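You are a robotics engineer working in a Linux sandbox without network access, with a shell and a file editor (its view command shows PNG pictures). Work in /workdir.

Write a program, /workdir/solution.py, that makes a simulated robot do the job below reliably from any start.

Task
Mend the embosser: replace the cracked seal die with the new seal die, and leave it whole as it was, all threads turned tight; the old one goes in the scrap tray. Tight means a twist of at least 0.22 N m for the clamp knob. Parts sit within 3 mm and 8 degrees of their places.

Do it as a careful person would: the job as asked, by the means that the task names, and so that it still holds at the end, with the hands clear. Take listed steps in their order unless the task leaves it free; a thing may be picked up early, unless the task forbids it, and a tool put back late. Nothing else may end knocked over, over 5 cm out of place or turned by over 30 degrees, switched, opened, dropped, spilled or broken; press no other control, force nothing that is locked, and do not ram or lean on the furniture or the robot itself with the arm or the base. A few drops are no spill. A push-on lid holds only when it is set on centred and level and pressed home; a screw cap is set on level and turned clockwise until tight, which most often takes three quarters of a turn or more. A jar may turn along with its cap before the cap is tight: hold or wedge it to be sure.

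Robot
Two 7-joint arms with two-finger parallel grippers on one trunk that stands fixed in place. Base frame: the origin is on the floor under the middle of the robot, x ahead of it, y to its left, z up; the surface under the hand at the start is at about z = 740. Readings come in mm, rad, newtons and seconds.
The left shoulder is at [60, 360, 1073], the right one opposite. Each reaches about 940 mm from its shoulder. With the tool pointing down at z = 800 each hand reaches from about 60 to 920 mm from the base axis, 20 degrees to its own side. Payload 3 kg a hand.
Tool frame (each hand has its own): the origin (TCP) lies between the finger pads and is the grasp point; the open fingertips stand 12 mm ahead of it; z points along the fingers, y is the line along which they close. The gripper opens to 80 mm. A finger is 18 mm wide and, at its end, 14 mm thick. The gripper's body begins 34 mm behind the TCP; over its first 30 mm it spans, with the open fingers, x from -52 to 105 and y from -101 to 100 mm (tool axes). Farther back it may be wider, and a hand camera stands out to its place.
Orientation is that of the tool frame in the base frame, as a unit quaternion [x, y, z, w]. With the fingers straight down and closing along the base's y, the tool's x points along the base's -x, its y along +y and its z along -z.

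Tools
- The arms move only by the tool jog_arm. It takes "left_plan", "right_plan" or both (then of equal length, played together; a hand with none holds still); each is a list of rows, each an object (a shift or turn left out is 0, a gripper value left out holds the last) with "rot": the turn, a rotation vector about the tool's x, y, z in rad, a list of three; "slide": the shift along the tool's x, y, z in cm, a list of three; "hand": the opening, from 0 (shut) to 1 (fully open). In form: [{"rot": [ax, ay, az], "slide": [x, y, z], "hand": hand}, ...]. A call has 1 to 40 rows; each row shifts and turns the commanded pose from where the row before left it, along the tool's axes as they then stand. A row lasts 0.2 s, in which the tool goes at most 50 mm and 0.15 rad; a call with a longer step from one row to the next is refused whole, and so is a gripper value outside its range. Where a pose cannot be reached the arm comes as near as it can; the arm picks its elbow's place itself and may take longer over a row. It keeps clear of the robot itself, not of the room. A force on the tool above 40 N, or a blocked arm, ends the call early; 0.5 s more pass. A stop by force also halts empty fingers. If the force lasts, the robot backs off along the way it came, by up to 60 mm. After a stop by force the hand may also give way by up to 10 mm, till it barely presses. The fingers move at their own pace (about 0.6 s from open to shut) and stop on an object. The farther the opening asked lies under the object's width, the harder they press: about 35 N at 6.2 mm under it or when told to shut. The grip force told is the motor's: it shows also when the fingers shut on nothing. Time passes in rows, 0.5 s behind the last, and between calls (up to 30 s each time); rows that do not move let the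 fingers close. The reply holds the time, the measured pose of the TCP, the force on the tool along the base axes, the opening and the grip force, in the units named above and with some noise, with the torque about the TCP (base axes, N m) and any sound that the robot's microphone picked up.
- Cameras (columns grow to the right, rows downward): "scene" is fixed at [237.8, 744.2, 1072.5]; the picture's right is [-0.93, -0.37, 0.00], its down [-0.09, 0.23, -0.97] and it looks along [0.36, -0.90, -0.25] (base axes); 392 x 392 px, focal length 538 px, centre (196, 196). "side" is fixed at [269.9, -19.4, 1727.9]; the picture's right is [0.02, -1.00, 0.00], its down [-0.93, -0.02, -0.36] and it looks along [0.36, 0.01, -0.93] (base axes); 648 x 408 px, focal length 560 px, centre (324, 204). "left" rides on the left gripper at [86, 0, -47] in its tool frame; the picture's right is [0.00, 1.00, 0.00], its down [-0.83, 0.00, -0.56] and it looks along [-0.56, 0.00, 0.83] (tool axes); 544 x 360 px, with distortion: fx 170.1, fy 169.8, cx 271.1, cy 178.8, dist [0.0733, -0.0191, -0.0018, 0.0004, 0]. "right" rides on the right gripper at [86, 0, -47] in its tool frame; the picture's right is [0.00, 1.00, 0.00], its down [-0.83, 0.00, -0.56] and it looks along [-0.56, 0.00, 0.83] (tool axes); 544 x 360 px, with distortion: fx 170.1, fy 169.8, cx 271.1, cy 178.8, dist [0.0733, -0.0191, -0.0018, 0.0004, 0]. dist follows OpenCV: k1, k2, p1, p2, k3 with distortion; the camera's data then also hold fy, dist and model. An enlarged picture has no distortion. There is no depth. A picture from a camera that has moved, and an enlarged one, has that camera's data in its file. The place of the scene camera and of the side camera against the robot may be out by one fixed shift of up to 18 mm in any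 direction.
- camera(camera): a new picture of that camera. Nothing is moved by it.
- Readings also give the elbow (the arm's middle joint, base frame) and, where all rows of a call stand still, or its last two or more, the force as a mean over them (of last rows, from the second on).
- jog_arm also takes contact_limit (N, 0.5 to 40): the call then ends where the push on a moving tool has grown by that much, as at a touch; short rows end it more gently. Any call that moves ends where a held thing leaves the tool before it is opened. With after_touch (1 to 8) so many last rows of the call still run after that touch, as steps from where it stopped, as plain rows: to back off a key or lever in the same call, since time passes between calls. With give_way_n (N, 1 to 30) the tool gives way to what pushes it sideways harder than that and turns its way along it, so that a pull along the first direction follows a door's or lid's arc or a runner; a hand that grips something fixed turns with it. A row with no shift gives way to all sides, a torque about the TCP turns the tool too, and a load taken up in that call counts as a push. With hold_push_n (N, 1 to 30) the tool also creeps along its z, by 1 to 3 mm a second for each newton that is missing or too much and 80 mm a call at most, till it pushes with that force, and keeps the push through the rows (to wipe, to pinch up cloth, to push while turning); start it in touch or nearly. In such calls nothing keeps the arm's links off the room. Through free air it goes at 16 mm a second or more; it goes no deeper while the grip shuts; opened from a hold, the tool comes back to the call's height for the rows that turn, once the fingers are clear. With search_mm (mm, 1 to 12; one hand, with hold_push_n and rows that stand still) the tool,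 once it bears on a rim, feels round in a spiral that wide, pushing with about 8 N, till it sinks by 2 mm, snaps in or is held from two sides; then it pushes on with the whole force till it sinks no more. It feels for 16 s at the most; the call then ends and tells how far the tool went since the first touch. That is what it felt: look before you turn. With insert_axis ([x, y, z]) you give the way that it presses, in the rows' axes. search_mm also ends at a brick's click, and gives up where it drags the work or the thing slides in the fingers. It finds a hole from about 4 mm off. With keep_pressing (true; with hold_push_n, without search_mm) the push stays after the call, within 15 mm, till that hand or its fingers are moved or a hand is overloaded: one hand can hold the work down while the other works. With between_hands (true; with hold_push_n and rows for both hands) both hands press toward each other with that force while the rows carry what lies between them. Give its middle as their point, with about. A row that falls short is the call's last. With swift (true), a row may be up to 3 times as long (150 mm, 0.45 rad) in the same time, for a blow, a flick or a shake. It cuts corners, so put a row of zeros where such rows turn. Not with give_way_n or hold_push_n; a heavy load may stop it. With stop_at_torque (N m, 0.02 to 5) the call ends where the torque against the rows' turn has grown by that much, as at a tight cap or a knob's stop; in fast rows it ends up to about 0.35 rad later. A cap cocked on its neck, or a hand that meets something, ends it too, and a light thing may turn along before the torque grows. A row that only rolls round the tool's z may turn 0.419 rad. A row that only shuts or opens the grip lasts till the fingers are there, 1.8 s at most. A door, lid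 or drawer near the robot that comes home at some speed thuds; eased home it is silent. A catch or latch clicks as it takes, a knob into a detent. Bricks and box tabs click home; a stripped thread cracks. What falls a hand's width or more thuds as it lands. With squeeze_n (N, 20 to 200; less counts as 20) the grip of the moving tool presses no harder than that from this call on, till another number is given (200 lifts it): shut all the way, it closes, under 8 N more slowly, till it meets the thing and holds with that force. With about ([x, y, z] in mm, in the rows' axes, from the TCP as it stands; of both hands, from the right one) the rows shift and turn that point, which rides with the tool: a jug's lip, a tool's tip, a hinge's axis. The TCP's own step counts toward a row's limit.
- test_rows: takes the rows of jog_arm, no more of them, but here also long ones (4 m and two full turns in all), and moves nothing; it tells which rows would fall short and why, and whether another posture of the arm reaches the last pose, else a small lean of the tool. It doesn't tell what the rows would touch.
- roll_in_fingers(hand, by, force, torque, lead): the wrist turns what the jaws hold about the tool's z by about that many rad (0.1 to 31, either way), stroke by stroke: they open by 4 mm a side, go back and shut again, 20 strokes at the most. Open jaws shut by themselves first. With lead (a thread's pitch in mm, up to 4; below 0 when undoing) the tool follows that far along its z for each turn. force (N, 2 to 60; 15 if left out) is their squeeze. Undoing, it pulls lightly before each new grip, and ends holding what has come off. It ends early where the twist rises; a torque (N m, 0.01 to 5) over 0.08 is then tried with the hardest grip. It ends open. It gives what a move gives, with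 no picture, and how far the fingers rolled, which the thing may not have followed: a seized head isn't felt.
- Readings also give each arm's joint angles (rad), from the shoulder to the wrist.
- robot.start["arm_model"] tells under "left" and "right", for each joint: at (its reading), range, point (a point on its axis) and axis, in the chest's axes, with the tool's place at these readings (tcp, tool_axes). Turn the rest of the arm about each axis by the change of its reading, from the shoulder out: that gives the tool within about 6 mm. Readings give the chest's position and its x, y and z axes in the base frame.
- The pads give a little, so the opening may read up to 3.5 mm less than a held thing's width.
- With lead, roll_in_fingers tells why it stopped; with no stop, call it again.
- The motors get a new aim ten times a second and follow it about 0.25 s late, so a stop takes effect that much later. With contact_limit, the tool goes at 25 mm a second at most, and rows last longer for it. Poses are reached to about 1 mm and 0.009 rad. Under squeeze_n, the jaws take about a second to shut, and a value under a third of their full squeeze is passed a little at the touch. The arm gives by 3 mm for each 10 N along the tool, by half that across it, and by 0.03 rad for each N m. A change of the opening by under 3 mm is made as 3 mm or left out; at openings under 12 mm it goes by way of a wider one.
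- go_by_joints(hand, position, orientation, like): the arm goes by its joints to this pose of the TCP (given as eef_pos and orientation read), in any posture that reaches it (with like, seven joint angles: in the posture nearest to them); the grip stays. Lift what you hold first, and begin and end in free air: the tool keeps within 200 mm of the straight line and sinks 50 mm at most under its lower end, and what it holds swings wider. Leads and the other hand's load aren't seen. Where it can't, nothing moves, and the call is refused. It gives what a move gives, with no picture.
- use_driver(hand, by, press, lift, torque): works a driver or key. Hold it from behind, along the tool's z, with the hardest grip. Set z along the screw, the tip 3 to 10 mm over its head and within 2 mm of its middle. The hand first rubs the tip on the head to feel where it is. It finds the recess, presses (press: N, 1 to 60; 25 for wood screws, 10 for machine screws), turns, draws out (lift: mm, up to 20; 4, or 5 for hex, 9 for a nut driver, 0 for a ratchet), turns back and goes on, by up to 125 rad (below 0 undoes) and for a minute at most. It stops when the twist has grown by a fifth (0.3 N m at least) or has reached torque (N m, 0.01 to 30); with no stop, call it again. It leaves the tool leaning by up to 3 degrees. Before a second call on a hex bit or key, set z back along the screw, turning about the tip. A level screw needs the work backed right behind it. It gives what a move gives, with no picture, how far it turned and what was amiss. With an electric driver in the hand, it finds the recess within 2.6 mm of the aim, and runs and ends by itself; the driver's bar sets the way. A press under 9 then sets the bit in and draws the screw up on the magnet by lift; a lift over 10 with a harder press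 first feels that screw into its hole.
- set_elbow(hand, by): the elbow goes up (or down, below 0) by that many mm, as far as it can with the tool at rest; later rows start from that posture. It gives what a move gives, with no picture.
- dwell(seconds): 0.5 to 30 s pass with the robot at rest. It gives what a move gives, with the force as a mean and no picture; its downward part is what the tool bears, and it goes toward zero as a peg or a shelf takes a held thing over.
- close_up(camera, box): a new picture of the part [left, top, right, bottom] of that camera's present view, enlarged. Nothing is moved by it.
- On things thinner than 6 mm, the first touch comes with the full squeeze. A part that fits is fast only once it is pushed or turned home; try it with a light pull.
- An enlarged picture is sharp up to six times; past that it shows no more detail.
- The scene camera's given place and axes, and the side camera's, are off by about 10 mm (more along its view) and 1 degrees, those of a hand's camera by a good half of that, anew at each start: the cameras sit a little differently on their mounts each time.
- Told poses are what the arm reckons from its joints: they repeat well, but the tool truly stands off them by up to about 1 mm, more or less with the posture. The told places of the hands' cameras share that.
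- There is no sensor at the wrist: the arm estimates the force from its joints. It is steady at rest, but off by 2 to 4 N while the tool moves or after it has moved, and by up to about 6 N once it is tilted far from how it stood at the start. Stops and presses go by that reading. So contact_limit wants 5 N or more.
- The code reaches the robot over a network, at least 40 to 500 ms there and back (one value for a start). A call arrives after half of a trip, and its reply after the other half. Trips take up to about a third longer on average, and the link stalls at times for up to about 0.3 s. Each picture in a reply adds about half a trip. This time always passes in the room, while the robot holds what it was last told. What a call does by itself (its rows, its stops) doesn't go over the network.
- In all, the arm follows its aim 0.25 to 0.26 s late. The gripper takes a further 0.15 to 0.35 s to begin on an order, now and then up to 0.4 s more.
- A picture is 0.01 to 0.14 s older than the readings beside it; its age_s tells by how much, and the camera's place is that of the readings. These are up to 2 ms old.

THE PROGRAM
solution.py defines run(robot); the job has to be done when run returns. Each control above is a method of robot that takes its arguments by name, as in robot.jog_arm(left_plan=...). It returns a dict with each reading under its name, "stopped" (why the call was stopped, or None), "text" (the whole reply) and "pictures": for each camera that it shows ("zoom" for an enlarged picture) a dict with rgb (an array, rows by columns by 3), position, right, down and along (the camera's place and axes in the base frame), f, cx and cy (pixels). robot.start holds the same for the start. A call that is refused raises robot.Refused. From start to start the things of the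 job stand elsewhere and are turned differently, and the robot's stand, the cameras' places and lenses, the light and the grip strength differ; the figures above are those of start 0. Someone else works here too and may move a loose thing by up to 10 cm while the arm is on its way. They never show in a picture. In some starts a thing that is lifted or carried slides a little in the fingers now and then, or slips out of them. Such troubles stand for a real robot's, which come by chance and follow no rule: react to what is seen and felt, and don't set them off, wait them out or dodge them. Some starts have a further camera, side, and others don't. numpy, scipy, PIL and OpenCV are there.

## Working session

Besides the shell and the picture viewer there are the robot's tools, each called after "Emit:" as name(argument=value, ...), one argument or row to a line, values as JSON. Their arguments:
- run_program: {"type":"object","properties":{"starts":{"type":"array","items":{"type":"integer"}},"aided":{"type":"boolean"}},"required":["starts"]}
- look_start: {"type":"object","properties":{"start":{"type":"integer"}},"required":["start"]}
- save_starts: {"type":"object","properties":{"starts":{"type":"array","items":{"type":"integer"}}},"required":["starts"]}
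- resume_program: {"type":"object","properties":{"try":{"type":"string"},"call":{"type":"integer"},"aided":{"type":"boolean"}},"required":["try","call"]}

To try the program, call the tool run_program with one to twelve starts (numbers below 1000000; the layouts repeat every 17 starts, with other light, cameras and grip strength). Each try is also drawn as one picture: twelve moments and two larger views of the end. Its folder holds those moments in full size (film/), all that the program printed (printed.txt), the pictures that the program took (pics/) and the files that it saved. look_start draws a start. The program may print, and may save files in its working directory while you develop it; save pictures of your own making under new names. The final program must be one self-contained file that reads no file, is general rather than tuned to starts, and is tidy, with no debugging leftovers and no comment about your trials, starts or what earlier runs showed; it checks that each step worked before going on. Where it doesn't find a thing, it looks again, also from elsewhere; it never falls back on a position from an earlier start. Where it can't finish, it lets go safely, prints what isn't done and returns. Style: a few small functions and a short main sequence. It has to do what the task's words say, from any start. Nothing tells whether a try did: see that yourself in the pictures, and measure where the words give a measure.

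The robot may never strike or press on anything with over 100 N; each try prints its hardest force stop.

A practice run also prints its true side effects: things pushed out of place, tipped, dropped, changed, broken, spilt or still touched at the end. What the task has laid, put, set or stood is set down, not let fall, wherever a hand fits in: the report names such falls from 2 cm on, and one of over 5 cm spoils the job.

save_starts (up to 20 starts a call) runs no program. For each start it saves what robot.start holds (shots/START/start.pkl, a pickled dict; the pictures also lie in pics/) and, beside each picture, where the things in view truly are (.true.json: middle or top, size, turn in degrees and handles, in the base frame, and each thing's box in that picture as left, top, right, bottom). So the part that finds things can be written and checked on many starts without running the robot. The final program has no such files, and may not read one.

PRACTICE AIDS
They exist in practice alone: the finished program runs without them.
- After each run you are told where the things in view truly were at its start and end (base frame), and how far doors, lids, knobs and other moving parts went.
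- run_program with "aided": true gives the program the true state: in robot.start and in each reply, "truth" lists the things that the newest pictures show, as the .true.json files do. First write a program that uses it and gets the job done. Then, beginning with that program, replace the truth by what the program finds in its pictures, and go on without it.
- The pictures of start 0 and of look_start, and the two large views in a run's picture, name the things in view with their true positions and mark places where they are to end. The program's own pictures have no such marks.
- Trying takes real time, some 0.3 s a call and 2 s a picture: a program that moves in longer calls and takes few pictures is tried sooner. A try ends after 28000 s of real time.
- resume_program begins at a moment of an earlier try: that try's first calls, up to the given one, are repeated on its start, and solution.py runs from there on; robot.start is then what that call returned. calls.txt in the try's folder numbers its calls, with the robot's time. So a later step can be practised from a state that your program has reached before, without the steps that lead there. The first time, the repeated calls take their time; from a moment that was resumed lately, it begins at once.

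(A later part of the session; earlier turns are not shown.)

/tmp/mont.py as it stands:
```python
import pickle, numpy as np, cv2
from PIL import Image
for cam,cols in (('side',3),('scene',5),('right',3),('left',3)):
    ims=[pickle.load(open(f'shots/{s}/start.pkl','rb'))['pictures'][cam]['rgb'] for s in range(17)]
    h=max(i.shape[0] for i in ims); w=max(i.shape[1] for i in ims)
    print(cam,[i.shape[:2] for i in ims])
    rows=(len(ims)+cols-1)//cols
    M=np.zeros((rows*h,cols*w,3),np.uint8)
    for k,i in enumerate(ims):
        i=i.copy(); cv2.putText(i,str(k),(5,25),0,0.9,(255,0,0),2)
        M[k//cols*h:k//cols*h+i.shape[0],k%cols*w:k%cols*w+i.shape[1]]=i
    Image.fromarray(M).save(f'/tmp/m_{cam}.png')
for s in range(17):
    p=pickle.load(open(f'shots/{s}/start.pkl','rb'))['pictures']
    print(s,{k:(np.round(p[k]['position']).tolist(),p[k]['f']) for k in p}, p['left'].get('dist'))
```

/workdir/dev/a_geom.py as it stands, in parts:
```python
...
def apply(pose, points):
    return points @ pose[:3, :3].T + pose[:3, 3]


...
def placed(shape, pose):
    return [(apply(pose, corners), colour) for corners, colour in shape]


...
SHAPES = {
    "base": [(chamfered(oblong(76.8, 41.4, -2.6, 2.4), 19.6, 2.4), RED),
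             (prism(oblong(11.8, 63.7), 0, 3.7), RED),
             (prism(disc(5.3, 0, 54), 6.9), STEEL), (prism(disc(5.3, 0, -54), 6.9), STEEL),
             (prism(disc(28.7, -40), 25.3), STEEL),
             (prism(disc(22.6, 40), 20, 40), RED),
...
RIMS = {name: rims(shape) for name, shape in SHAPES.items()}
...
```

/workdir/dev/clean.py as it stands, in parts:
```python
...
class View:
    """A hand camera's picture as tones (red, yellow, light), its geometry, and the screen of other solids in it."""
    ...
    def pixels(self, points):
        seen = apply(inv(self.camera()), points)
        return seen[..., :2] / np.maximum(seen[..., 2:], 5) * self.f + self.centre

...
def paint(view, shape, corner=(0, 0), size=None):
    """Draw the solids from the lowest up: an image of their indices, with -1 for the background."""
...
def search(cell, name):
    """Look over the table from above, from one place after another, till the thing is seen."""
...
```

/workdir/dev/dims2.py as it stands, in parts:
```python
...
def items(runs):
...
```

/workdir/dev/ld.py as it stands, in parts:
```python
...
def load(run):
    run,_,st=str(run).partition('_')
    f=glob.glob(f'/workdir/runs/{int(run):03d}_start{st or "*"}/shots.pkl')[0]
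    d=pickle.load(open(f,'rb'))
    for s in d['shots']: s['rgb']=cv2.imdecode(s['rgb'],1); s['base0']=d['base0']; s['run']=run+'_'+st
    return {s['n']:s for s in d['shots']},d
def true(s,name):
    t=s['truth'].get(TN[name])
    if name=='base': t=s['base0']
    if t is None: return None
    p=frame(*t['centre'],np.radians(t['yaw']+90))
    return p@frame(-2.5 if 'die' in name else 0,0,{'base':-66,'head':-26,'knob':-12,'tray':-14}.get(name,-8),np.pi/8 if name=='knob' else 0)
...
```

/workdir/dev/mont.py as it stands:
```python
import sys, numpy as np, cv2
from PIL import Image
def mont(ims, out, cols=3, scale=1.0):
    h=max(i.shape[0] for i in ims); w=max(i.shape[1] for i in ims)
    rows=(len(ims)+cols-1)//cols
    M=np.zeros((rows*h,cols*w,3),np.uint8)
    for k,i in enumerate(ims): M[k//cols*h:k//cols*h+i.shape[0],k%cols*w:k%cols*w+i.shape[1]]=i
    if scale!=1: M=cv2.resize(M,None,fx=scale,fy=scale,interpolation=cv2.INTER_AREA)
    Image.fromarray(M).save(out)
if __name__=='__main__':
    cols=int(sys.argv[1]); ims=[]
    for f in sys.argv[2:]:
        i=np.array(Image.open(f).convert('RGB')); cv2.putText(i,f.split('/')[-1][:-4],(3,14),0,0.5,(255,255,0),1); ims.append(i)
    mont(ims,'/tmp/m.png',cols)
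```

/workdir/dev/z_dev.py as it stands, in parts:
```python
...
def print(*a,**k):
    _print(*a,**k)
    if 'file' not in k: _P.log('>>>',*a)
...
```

View /tmp/m.png

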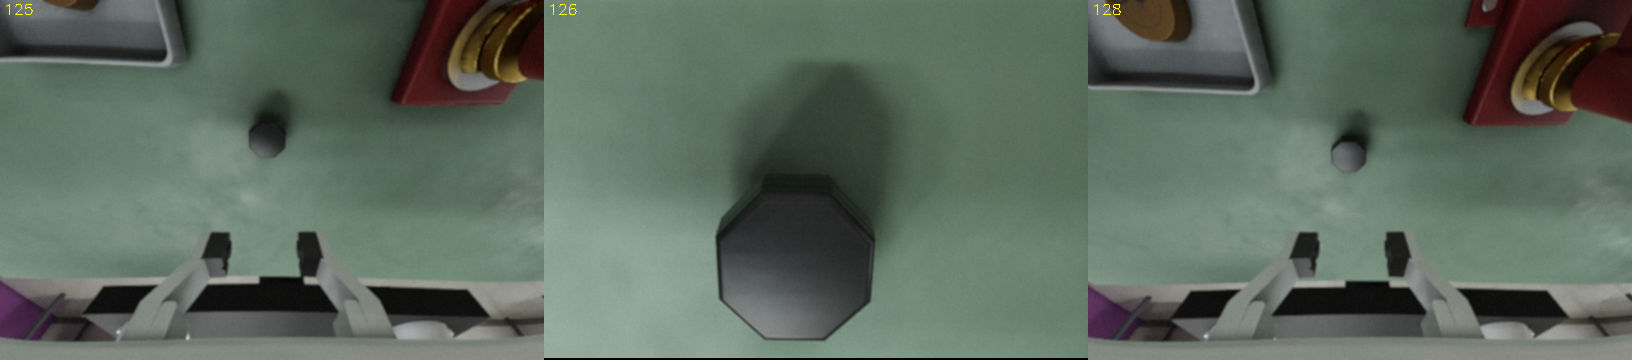

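```bash
cd /workdir; cat > /tmp/t.py <<'E'
import sys; sys.path.insert(0,'/workdir/dev')
from ld import *
import os,re
rows=[]
for f in sorted(glob.glob('/workdir/runs/02[1-3]_*/shots.pkl')):
    m=re.search(r'/0(\d+)_start(\d+)',f); S,d=load(m[1]+'_'+m[2])
    for n,s in S.items():
        if 'dist' not in s or 'clamp knob' not in s['truth']: continue
        t=s['truth']['clamp knob']
        if t['n']!=n or t['centre'][2]>760 or t.get('tilt',0)>5: continue
        v=View(s,s['mount']); P=true(s,'knob'); 
        px=v.pixels(apply(P,RIMS['knob']))
        if (px<10).any() or (px>[534,280]).any(): continue
        body=paint(v,placed(SHAPES['knob'],P))>=0
        inner=cv2.erode(np.uint8(body),np.ones((5,5)))>0
        ring=(cv2.dilate(np.uint8(body),np.ones((31,31)))>0)&~(cv2.dilate(np.uint8(body),np.ones((7,7)))>0)
        green = v.tones[1] - v.tones[0]
        table = (green > 0.15) & (green < 0.55) & (v.tones[0] < 0.03)
        red,yellow,light=v.tones-np.median(v.tones[:,table],axis=1)[:,None,None]
        sh=ring&(light<-0.5)
        if inner.sum()<20: continue
        q=lambda a:' '.join('%5.2f'%x for x in np.percentile(a,[5,50,95])) if len(a)>5 else ' '*17
        print('%6s %3d'%(s['run'],n),'knob n%4d light'%inner.sum(),q(light[inner]),' r-y',q((red-yellow)[inner]),'| shadow n%4d'%sh.sum(),q(light[sh]),' r-y',q((red-yellow)[sh]))
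E
python3 /tmp/t.py
```

```text
 21_11  44 knob n 506 light -1.67 -0.09  0.13  r-y  0.01  0.26  0.28 | shadow n 102 -1.17 -0.79 -0.52  r-y -0.06 -0.02  0.02
 21_11  47 knob n 172 light -0.89 -0.64 -0.32  r-y  0.19  0.30  0.31 | shadow n   0                    r-y                  
 21_11  50 knob n 123 light -1.40 -0.97 -0.73  r-y  0.03  0.29  0.32 | shadow n   0                    r-y                  
 21_11  53 knob n  85 light -1.38 -0.49 -0.25  r-y  0.07  0.28  0.31 | shadow n 180 -1.32 -1.28 -0.74  r-y  0.07  0.21  0.25
 21_11  56 knob n 142 light -1.08 -0.97 -0.72  r-y  0.21  0.28  0.31 | shadow n   0                    r-y                  
 21_11  61 knob n 167 light -1.19 -1.08 -0.91  r-y  0.16  0.31  0.33 | shadow n   0                    r-y                  
 21_11  65 knob n 501 light -1.74 -0.95 -0.68  r-y -0.03  0.28  0.34 | shadow n  84 -1.19 -0.82 -0.56  r-y -0.07 -0.06 -0.03
 21_11  68 knob n 169 light -0.90 -0.67 -0.33  r-y  0.21  0.30  0.32 | shadow n   2                    r-y                  
 21_11  71 knob n 125 light -1.40 -0.97 -0.74  r-y  0.02  0.29  0.33 | shadow n   1                    r-y                  
 21_11  74 knob n  86 light -1.35 -0.51 -0.22  r-y  0.11  0.28  0.32 | shadow n 198 -1.32 -1.27 -0.73  r-y  0.06  0.21  0.26
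 21_11  77 knob n 141 light -1.12 -0.97 -0.74  r-y  0.21  0.29  0.32 | shadow n   0                    r-y                  
 21_11  82 knob n 165 light -1.18 -1.09 -0.91  r-y  0.15  0.30  0.32 | shadow n   0                    r-y                  
 21_11  86 knob n 486 light -1.75 -0.96 -0.67  r-y -0.04  0.27  0.33 | shadow n  76 -1.13 -0.82 -0.54  r-y -0.09 -0.06 -0.03
 21_11  89 knob n 174 light -0.91 -0.67 -0.32  r-y  0.20  0.29  0.31 | shadow n   2                    r-y                  
 21_11  92 knob n 124 light -1.35 -0.96 -0.75  r-y  0.03  0.29  0.33 | shadow n   2                    r-y                  
 21_11  95 knob n  82 light -1.29 -0.47 -0.22  r-y  0.12  0.29  0.31 | shadow n 197 -1.30 -1.27 -0.72  r-y  0.08  0.23  0.26
 21_11  98 knob n 143 light -1.08 -0.96 -0.70  r-y  0.20  0.29  0.31 | shadow n   0                    r-y                  
 21_11 103 knob n 162 light -1.18 -1.08 -0.91  r-y  0.16  0.30  0.33 | shadow n   0                    r-y                  
 21_11 107 knob n 484 light -1.72 -0.95 -0.67  r-y -0.01  0.28  0.34 | shadow n  80 -1.13 -0.84 -0.55  r-y -0.10 -0.05 -0.03
 21_11 110 knob n 168 light -0.91 -0.67 -0.32  r-y  0.20  0.29  0.31 | shadow n   0                    r-y                  
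 21_11 113 knob n 125 light -1.41 -0.99 -0.76  r-y  0.02  0.29  0.32 | shadow n   1                    r-y                  
 21_11 116 knob n  82 light -1.30 -0.52 -0.22  r-y  0.14  0.28  0.32 | shadow n 179 -1.30 -1.27 -0.75  r-y  0.05  0.21  0.26
 21_11 119 knob n 143 light -1.12 -0.98 -0.72  r-y  0.20  0.29  0.31 | shadow n   0                    r-y                  
 21_11 124 knob n 169 light -1.17 -1.08 -0.91  r-y  0.16  0.30  0.32 | shadow n   0                    r-y                  
 21_11 130 knob n 480 light -1.72 -0.97 -0.68  r-y -0.03  0.29  0.33 | shadow n  83 -1.16 -0.86 -0.56  r-y -0.06 -0.05 -0.03
 21_11 133 knob n 168 light -0.88 -0.66 -0.35  r-y  0.21  0.30  0.32 | shadow n   4                    r-y                  
 21_11 136 knob n 123 light -1.44 -0.98 -0.75  r-y  0.05  0.29  0.33 | shadow n   2                    r-y                  
 21_11 139 knob n  85 light -1.35 -0.50 -0.22  r-y  0.09  0.28  0.31 | shadow n 179 -1.31 -1.28 -0.75  r-y  0.06  0.23  0.25
 21_11 142 knob n 143 light -1.13 -1.00 -0.71  r-y  0.20  0.29  0.32 | shadow n   0                    r-y                  
 21_11 147 knob n 163 light -1.17 -1.07 -0.92  r-y  0.14  0.30  0.32 | shadow n   0                    r-y                  
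 21_11 151 knob n 503 light -1.75 -0.94 -0.67  r-y -0.02  0.28  0.33 | shadow n  61 -1.10 -0.77 -0.54  r-y -0.09 -0.07 -0.04
 21_11 154 knob n 172 light -0.91 -0.66 -0.32  r-y  0.19  0.30  0.31 | shadow n   3                    r-y                  
 21_11 157 knob n 122 light -1.41 -0.99 -0.77  r-y  0.09  0.30  0.33 | shadow n   0                    r-y                  
 21_11 160 knob n  86 light -1.49 -0.52 -0.23  r-y  0.03  0.27  0.30 | shadow n 200 -1.32 -1.28 -0.71  r-y  0.06  0.22  0.27
 21_11 163 knob n 146 light -1.12 -0.98 -0.72  r-y  0.20  0.30  0.33 | shadow n   0                    r-y                  
 21_11 168 knob n 164 light -1.18 -1.11 -0.95  r-y  0.16  0.29  0.33 | shadow n   0                    r-y                  
 21_11 172 knob n 483 light -1.75 -0.96 -0.71  r-y -0.03  0.29  0.34 | shadow n  67 -1.16 -0.83 -0.55  r-y -0.08 -0.06 -0.03
 21_11 175 knob n 171 light -0.89 -0.67 -0.33  r-y  0.19  0.29  0.31 | shadow n   0                    r-y                  
 21_11 178 knob n 123 light -1.37 -0.99 -0.75  r-y  0.08  0.28  0.32 | shadow n   5                    r-y                  
 21_11 181 knob n  84 light -1.40 -0.49 -0.23  r-y  0.10  0.28  0.31 | shadow n 178 -1.31 -1.28 -0.72  r-y  0.07  0.21  0.25
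 21_11 184 knob n 145 light -1.13 -0.98 -0.75  r-y  0.20  0.30  0.32 | shadow n   0                    r-y                  
 21_11 189 knob n 164 light -1.18 -1.10 -0.95  r-y  0.17  0.30  0.32 | shadow n   0                    r-y                  
 21_11 193 knob n 508 light -1.77 -0.95 -0.64  r-y -0.02  0.27  0.33 | shadow n  80 -1.29 -0.87 -0.52  r-y -0.08 -0.06 -0.03
 21_11 196 knob n 172 light -0.90 -0.66 -0.33  r-y  0.20  0.29  0.31 | shadow n   4                    r-y                  
 21_11 199 knob n 125 light -1.40 -0.98 -0.77  r-y  0.09  0.29  0.34 | shadow n   2                    r-y                  
 21_11 202 knob n  85 light -1.28 -0.49 -0.21  r-y  0.11  0.28  0.31 | shadow n 197 -1.29 -1.26 -0.72  r-y  0.07  0.22  0.25
 21_11 205 knob n 140 light -1.14 -1.00 -0.73  r-y  0.20  0.29  0.33 | shadow n   0                    r-y                  
 21_11 210 knob n 166 light -1.18 -1.08 -0.93  r-y  0.15  0.30  0.32 | shadow n   0                    r-y                  
 21_11 213 knob n 114 light -1.49 -1.26 -1.22  r-y  0.11  0.27  0.31 | shadow n   2                    r-y                  
 21_11 219 knob n 464 light -1.72 -0.96 -0.64  r-y -0.04  0.27  0.34 | shadow n  56 -1.05 -0.78 -0.52  r-y -0.09 -0.07 -0.04
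 21_11 222 knob n 171 light -0.90 -0.66 -0.32  r-y  0.20  0.29  0.32 | shadow n   1                    r-y                  
 21_11 225 knob n 123 light -1.36 -0.96 -0.74  r-y  0.09  0.29  0.33 | shadow n   4                    r-y                  
 21_11 228 knob n  80 light -1.43 -0.48 -0.21  r-y  0.01  0.28  0.31 | shadow n 199 -1.28 -1.25 -0.74  r-y  0.07  0.22  0.25
 21_11 231 knob n 139 light -1.15 -1.01 -0.77  r-y  0.20  0.29  0.32 | shadow n   0                    r-y                  
 21_11 236 knob n 166 light -1.19 -1.09 -0.93  r-y  0.18  0.31  0.33 | shadow n   0                    r-y                  
 21_11 240 knob n 491 light -1.76 -0.96 -0.70  r-y -0.03  0.29  0.34 | shadow n  68 -1.09 -0.84 -0.54  r-y -0.07 -0.05 -0.03
 21_11 243 knob n 169 light -0.92 -0.66 -0.33  r-y  0.17  0.29  0.32 | shadow n   0                    r-y                  
 21_11 246 knob n 122 light -1.34 -0.97 -0.74  r-y  0.10  0.27  0.32 | shadow n   5                    r-y                  
 21_11 249 knob n  88 light -1.37 -0.54 -0.27  r-y  0.09  0.29  0.32 | shadow n 199 -1.31 -1.28 -0.74  r-y  0.06  0.21  0.24
 21_11 258 knob n1113 light -1.69 -0.94 -0.46  r-y -0.01  0.30  0.33 | shadow n 194 -1.50 -0.93 -0.53  r-y -0.10 -0.07 -0.04
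 21_11 261 knob n 172 light -0.93 -0.70 -0.35  r-y  0.22  0.29  0.31 | shadow n   5                    r-y                  
 21_11 264 knob n 126 light -1.21 -0.99 -0.78  r-y  0.14  0.29  0.33 | shadow n   5                    r-y                  
 21_11 267 knob n  87 light -1.22 -0.54 -0.24  r-y  0.14  0.28  0.32 | shadow n 199 -1.34 -1.29 -0.74  r-y  0.05  0.21  0.26
 21_11 276 knob n1077 light -1.65 -0.95 -0.37  r-y -0.02  0.30  0.34 | shadow n 226 -1.48 -0.99 -0.55  r-y -0.09 -0.06 -0.04
 21_11 279 knob n 168 light -0.92 -0.70 -0.34  r-y  0.22  0.29  0.31 | shadow n   5                    r-y                  
 21_11 282 knob n 123 light -1.18 -0.97 -0.79  r-y  0.17  0.29  0.33 | shadow n   4                    r-y                  
 21_11 285 knob n  84 light -1.35 -0.55 -0.27  r-y  0.13  0.28  0.32 | shadow n 191 -1.34 -1.30 -0.68  r-y  0.05  0.22  0.25
 21_12  86 knob n 465 light -1.61 -0.72 -0.19  r-y  0.02  0.25  0.29 | shadow n   0                    r-y                  
 21_12 114 knob n1184 light -1.15 -0.51  0.10  r-y  0.19  0.26  0.29 | shadow n 424 -1.04 -0.71 -0.52  r-y -0.11 -0.08 -0.04
 21_13  59 knob n 307 light -1.89 -0.96 -0.64  r-y -0.07  0.21  0.29 | shadow n  24 -1.32 -0.80 -0.51  r-y -0.04  0.10  0.42
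 21_13 101 knob n 371 light -1.57 -0.97 -0.72  r-y  0.02  0.28  0.32 | shadow n   8 -0.61 -0.56 -0.51  r-y -0.08 -0.07 -0.07
 21_13 121 knob n1034 light -1.50 -0.99 -0.15  r-y  0.12  0.26  0.29 | shadow n 629 -0.96 -0.71 -0.52  r-y -0.10 -0.08 -0.06
 21_14  58 knob n 498 light -1.98 -1.09 -0.86  r-y -0.01  0.23  0.30 | shadow n 308 -1.35 -1.15 -0.53  r-y -0.09  0.11  0.22
 21_14 122 knob n 977 light -1.39 -0.82 -0.19  r-y  0.17  0.26  0.31 | shadow n 590 -1.04 -0.64 -0.52  r-y -0.13 -0.09 -0.05
 21_15  58 knob n 488 light -1.84 -0.83 -0.46  r-y -0.06  0.21  0.25 | shadow n 425 -1.56 -1.08 -0.57  r-y -0.03  0.15  0.22
 21_15 102 knob n 860 light -1.60 -0.89 -0.61  r-y -0.00  0.27  0.31 | shadow n 225 -0.93 -0.82 -0.57  r-y -0.10  0.27  0.32
 21_16  79 knob n 892 light -1.81 -0.14  0.19  r-y -0.04  0.28  0.29 | shadow n 158 -0.84 -0.64 -0.51  r-y -0.10 -0.06 -0.02
 21_16 115 knob n 348 light -1.74 -0.33  0.01  r-y -0.05  0.25  0.27 | shadow n  10 -0.59 -0.54 -0.51  r-y -0.05 -0.03 -0.00
 21_16 135 knob n1014 light -1.37 -1.06 -0.46  r-y  0.10  0.25  0.28 | shadow n 515 -0.81 -0.63 -0.52  r-y -0.12 -0.11 -0.08
 21_16 144 knob n2140 light -0.96 -0.71 -0.19  r-y  0.25  0.28  0.30 | shadow n  44 -0.69 -0.57 -0.51  r-y -0.08 -0.06 -0.05
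 21_16 146 knob n1050 light -1.01 -0.84 -0.46  r-y  0.18  0.28  0.30 | shadow n  18 -0.60 -0.54 -0.50  r-y -0.09 -0.07 -0.07
  21_2 101 knob n 739 light -1.62 -0.75 -0.37  r-y -0.01  0.29  0.32 | shadow n  89 -1.03 -0.71 -0.52  r-y -0.11 -0.09 -0.04
  21_2 123 knob n 947 light -1.36 -0.96 -0.44  r-y  0.14  0.24  0.26 | shadow n 384 -0.92 -0.60 -0.51  r-y -0.15 -0.11 -0.08
  21_3  58 knob n 334 light -1.83 -1.30  0.21  r-y -0.03  0.14  0.25 | shadow n   4                    r-y                  
  21_3 122 knob n1027 light -1.39 -0.96 -0.26  r-y  0.10  0.24  0.26 | shadow n 505 -0.88 -0.61 -0.51  r-y -0.11 -0.10 -0.08
  21_5  59 knob n 285 light -1.83 -0.87 -0.48  r-y -0.02  0.23  0.30 | shadow n  52 -1.44 -1.03 -0.53  r-y  0.03  0.22  0.79
  21_5 101 knob n 319 light -1.51 -0.86 -0.62  r-y -0.01  0.28  0.33 | shadow n   0                    r-y                  
  21_5 125 knob n 977 light -1.05 -0.93 -0.61  r-y  0.14  0.30  0.33 | shadow n   0                    r-y                  
 22_17  58 knob n 479 light -1.93 -0.90 -0.67  r-y -0.06  0.22  0.27 | shadow n 378 -1.39 -1.18 -0.56  r-y -0.06  0.13  0.22
 22_17 122 knob n1022 light -1.40 -0.97 -0.27  r-y  0.13  0.26  0.30 | shadow n 477 -0.87 -0.59 -0.51  r-y -0.10 -0.08 -0.05
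 22_18  59 knob n 421 light -1.92 -1.10 -0.79  r-y -0.07  0.17  0.27 | shadow n 438 -1.48 -1.08 -0.60  r-y -0.05  0.16  0.27
 22_18 103 knob n 330 light -1.47 -0.95 -0.73  r-y  0.09  0.28  0.32 | shadow n   7 -0.59 -0.56 -0.51  r-y -0.08 -0.07 -0.06
 22_18 123 knob n 968 light -1.41 -0.99 -0.17  r-y  0.10  0.25  0.28 | shadow n 599 -0.82 -0.64 -0.52  r-y -0.11 -0.09 -0.07
 22_19  59 knob n 221 light -1.84 -0.97 -0.60  r-y -0.03  0.21  0.30 | shadow n  10 -0.70 -0.61 -0.53  r-y -0.10 -0.08 -0.05
 22_19  79 knob n2425 light -1.56 -1.06 -0.73  r-y -0.01  0.29  0.34 | shadow n 240 -0.96 -0.67 -0.51  r-y -0.08 -0.05 -0.03
 22_19 101 knob n 633 light -1.62 -0.70 -0.30  r-y -0.01  0.30  0.34 | shadow n  59 -0.92 -0.67 -0.52  r-y -0.08 -0.06 -0.05
 22_19 123 knob n 955 light -1.55 -0.89 -0.33  r-y  0.09  0.26  0.30 | shadow n 467 -1.02 -0.63 -0.51  r-y -0.12 -0.07 -0.04
 22_20  58 knob n 405 light -1.93 -1.36  0.18  r-y -0.04  0.15  0.27 | shadow n   4                    r-y                  
 22_20  78 knob n1149 light -1.62 -0.86  0.07  r-y  0.03  0.27  0.32 | shadow n  60 -0.96 -0.73 -0.51  r-y -0.08 -0.04 -0.02
 22_20  98 knob n 256 light -1.58 -1.25 -1.17  r-y  0.07  0.25  0.32 | shadow n   2                    r-y                  
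 22_20 120 knob n1134 light -1.26 -0.99 -0.52  r-y  0.17  0.28  0.31 | shadow n 368 -0.88 -0.63 -0.51  r-y -0.10 -0.08 -0.05
 22_21  48 knob n 579 light -1.86 -0.82 -0.57  r-y -0.04  0.25  0.29 | shadow n   8 -0.53 -0.51 -0.50  r-y -0.07 -0.03 -0.01
 22_21  90 knob n 353 light -1.54 -1.04 -1.00  r-y  0.08  0.25  0.28 | shadow n  29 -0.59 -0.54 -0.51  r-y -0.13 -0.11 -0.11
 22_21 110 knob n1011 light -1.38 -0.97 -0.25  r-y  0.06  0.23  0.25 | shadow n 493 -0.82 -0.64 -0.52  r-y -0.13 -0.12 -0.10
 22_22  59 knob n 247 light -1.86 -0.98 -0.57  r-y -0.08  0.20  0.28 | shadow n   0                    r-y                  
 22_22 123 knob n 997 light -1.36 -0.93 -0.22  r-y  0.14  0.27  0.29 | shadow n 448 -0.87 -0.60 -0.51  r-y -0.11 -0.08 -0.05
 22_23  58 knob n 420 light -1.90 -1.13 -0.04  r-y -0.13  0.09  0.19 | shadow n 430 -1.55 -1.14 -0.72  r-y -0.02  0.11  0.18
 22_23 100 knob n 325 light -1.45 -0.90 -0.75  r-y  0.05  0.26  0.30 | shadow n   0                    r-y                  
 22_23 120 knob n1204 light -1.35 -1.08 -0.23  r-y  0.12  0.23  0.29 | shadow n 650 -0.80 -0.61 -0.51  r-y -0.14 -0.11 -0.08
 22_24  58 knob n 488 light -1.98 -1.13 -0.91  r-y -0.08  0.22  0.30 | shadow n 314 -1.22 -1.08 -0.58  r-y -0.10  0.10  0.17
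 22_24 102 knob n 366 light -1.59 -0.96 -0.82  r-y  0.00  0.27  0.30 | shadow n   0                    r-y                  
 22_24 122 knob n 928 light -1.46 -1.02 -0.16  r-y  0.18  0.26  0.29 | shadow n 808 -1.02 -0.77 -0.52  r-y -0.09 -0.08 -0.05
 22_24 125 knob n 787 light -1.48 -0.27  0.08  r-y  0.10  0.25  0.26 | shadow n 234 -1.06 -0.62 -0.51  r-y -0.08 -0.06 -0.01
 22_24 136 knob n 778 light -1.64 -0.19  0.06  r-y  0.02  0.27  0.28 | shadow n 164 -1.08 -0.81 -0.54  r-y -0.07 -0.06 -0.02
 22_24 138 knob n 378 light -0.70 -0.11  0.11  r-y  0.22  0.26  0.27 | shadow n  60 -1.05 -0.78 -0.55  r-y -0.05 -0.03 -0.00
 22_25  56 knob n2363 light -1.83 -1.20 -1.09  r-y -0.01  0.25  0.31 | shadow n 786 -0.86 -0.61 -0.51  r-y -0.12 -0.09 -0.06
 22_25  78 knob n 884 light -1.73 -0.84 -0.64  r-y  0.04  0.24  0.31 | shadow n 119 -1.00 -0.73 -0.53  r-y -0.10 -0.06 -0.01
 22_25 100 knob n 174 light -1.55 -0.92 -0.84  r-y  0.08  0.27  0.32 | shadow n   0                    r-y                  
 22_25 119 knob n 930 light -1.12 -0.58  0.06  r-y  0.20  0.28  0.31 | shadow n 420 -0.86 -0.66 -0.52  r-y -0.11 -0.06 -0.02
 22_25 128 knob n 594 light -1.50 -0.89 -0.73  r-y  0.08  0.29  0.34 | shadow n  47 -0.74 -0.60 -0.51  r-y -0.07 -0.05 -0.02
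 22_25 130 knob n 527 light -1.60 -0.99 -0.94  r-y  0.11  0.27  0.32 | shadow n 130 -0.68 -0.57 -0.51  r-y -0.08 -0.04 -0.01
 22_26  43 knob n1278 light -1.47 -0.52 -0.03  r-y -0.00  0.26  0.28 | shadow n 224 -1.15 -0.80 -0.53  r-y -0.12 -0.07 -0.04
 22_26  45 knob n 568 light -1.12 -0.44  0.00  r-y  0.16  0.25  0.28 | shadow n  57 -0.92 -0.69 -0.51  r-y -0.10 -0.06 -0.04
 22_27  48 knob n 652 light -1.81 -1.03 -0.86  r-y -0.01  0.25  0.28 | shadow n 112 -0.78 -0.61 -0.51  r-y -0.09 -0.08 -0.07
 22_27  76 knob n 445 light -1.90 -1.08 -0.86  r-y -0.07  0.19  0.25 | shadow n 519 -1.48 -1.08 -0.57  r-y -0.08  0.15  0.23
 22_27  79 knob n2164 light -1.84 -1.24 -0.84  r-y -0.02  0.24  0.27 | shadow n 799 -0.81 -0.59 -0.50  r-y -0.15 -0.13 -0.10
 22_27 103 knob n1050 light -1.55 -0.89 -0.64  r-y  0.01  0.28  0.31 | shadow n  91 -0.94 -0.70 -0.52  r-y -0.10 -0.08 -0.05
 22_27 114 knob n1858 light -1.38 -0.91 -0.68  r-y  0.00  0.27  0.29 | shadow n  97 -0.80 -0.64 -0.51  r-y -0.11 -0.08 -0.07
 22_27 116 knob n 727 light -1.08 -0.90 -0.62  r-y  0.13  0.27  0.29 | shadow n  13 -0.65 -0.57 -0.51  r-y -0.10 -0.09 -0.08
 23_15  51 knob n 882 light -1.85 -0.35 -0.01  r-y -0.13  0.22  0.25 | shadow n  37 -0.67 -0.55 -0.51  r-y -0.12 -0.09 -0.06
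 23_15  60 knob n 395 light -1.93 -1.31 -1.01  r-y -0.08  0.12  0.22 | shadow n 544 -1.48 -1.06 -0.63  r-y  0.03  0.14  0.21
 23_15 124 knob n1042 light -1.29 -0.93 -0.23  r-y  0.11  0.23  0.25 | shadow n 424 -0.84 -0.60 -0.51  r-y -0.13 -0.11 -0.09
 23_28  50 knob n 289 light -1.18 -0.16  0.14  r-y  0.06  0.13  0.31 | shadow n 341 -1.52 -1.10 -0.57  r-y -0.05  0.15  0.25
 23_28  59 knob n 316 light -1.86 -0.82 -0.29  r-y -0.04  0.26  0.30 | shadow n 403 -1.26 -1.06 -0.57  r-y  0.03  0.20  0.25
 23_28  79 knob n 436 light -1.90 -0.75 -0.10  r-y -0.04  0.27  0.29 | shadow n 354 -1.10 -1.00 -0.55  r-y -0.07  0.19  0.24
 23_28 103 knob n 405 light -1.61 -0.98 -0.85  r-y  0.00  0.28  0.34 | shadow n  59 -0.78 -0.63 -0.51  r-y -0.09  0.03  0.20
 23_28 125 knob n 957 light -1.38 -0.91 -0.14  r-y  0.17  0.27  0.31 | shadow n 556 -1.07 -0.79 -0.52  r-y -0.11 -0.08 -0.06
 23_28 128 knob n 842 light -1.51 -0.29  0.01  r-y  0.10  0.27  0.28 | shadow n 357 -1.01 -0.70 -0.52  r-y -0.11 -0.08 -0.06
```

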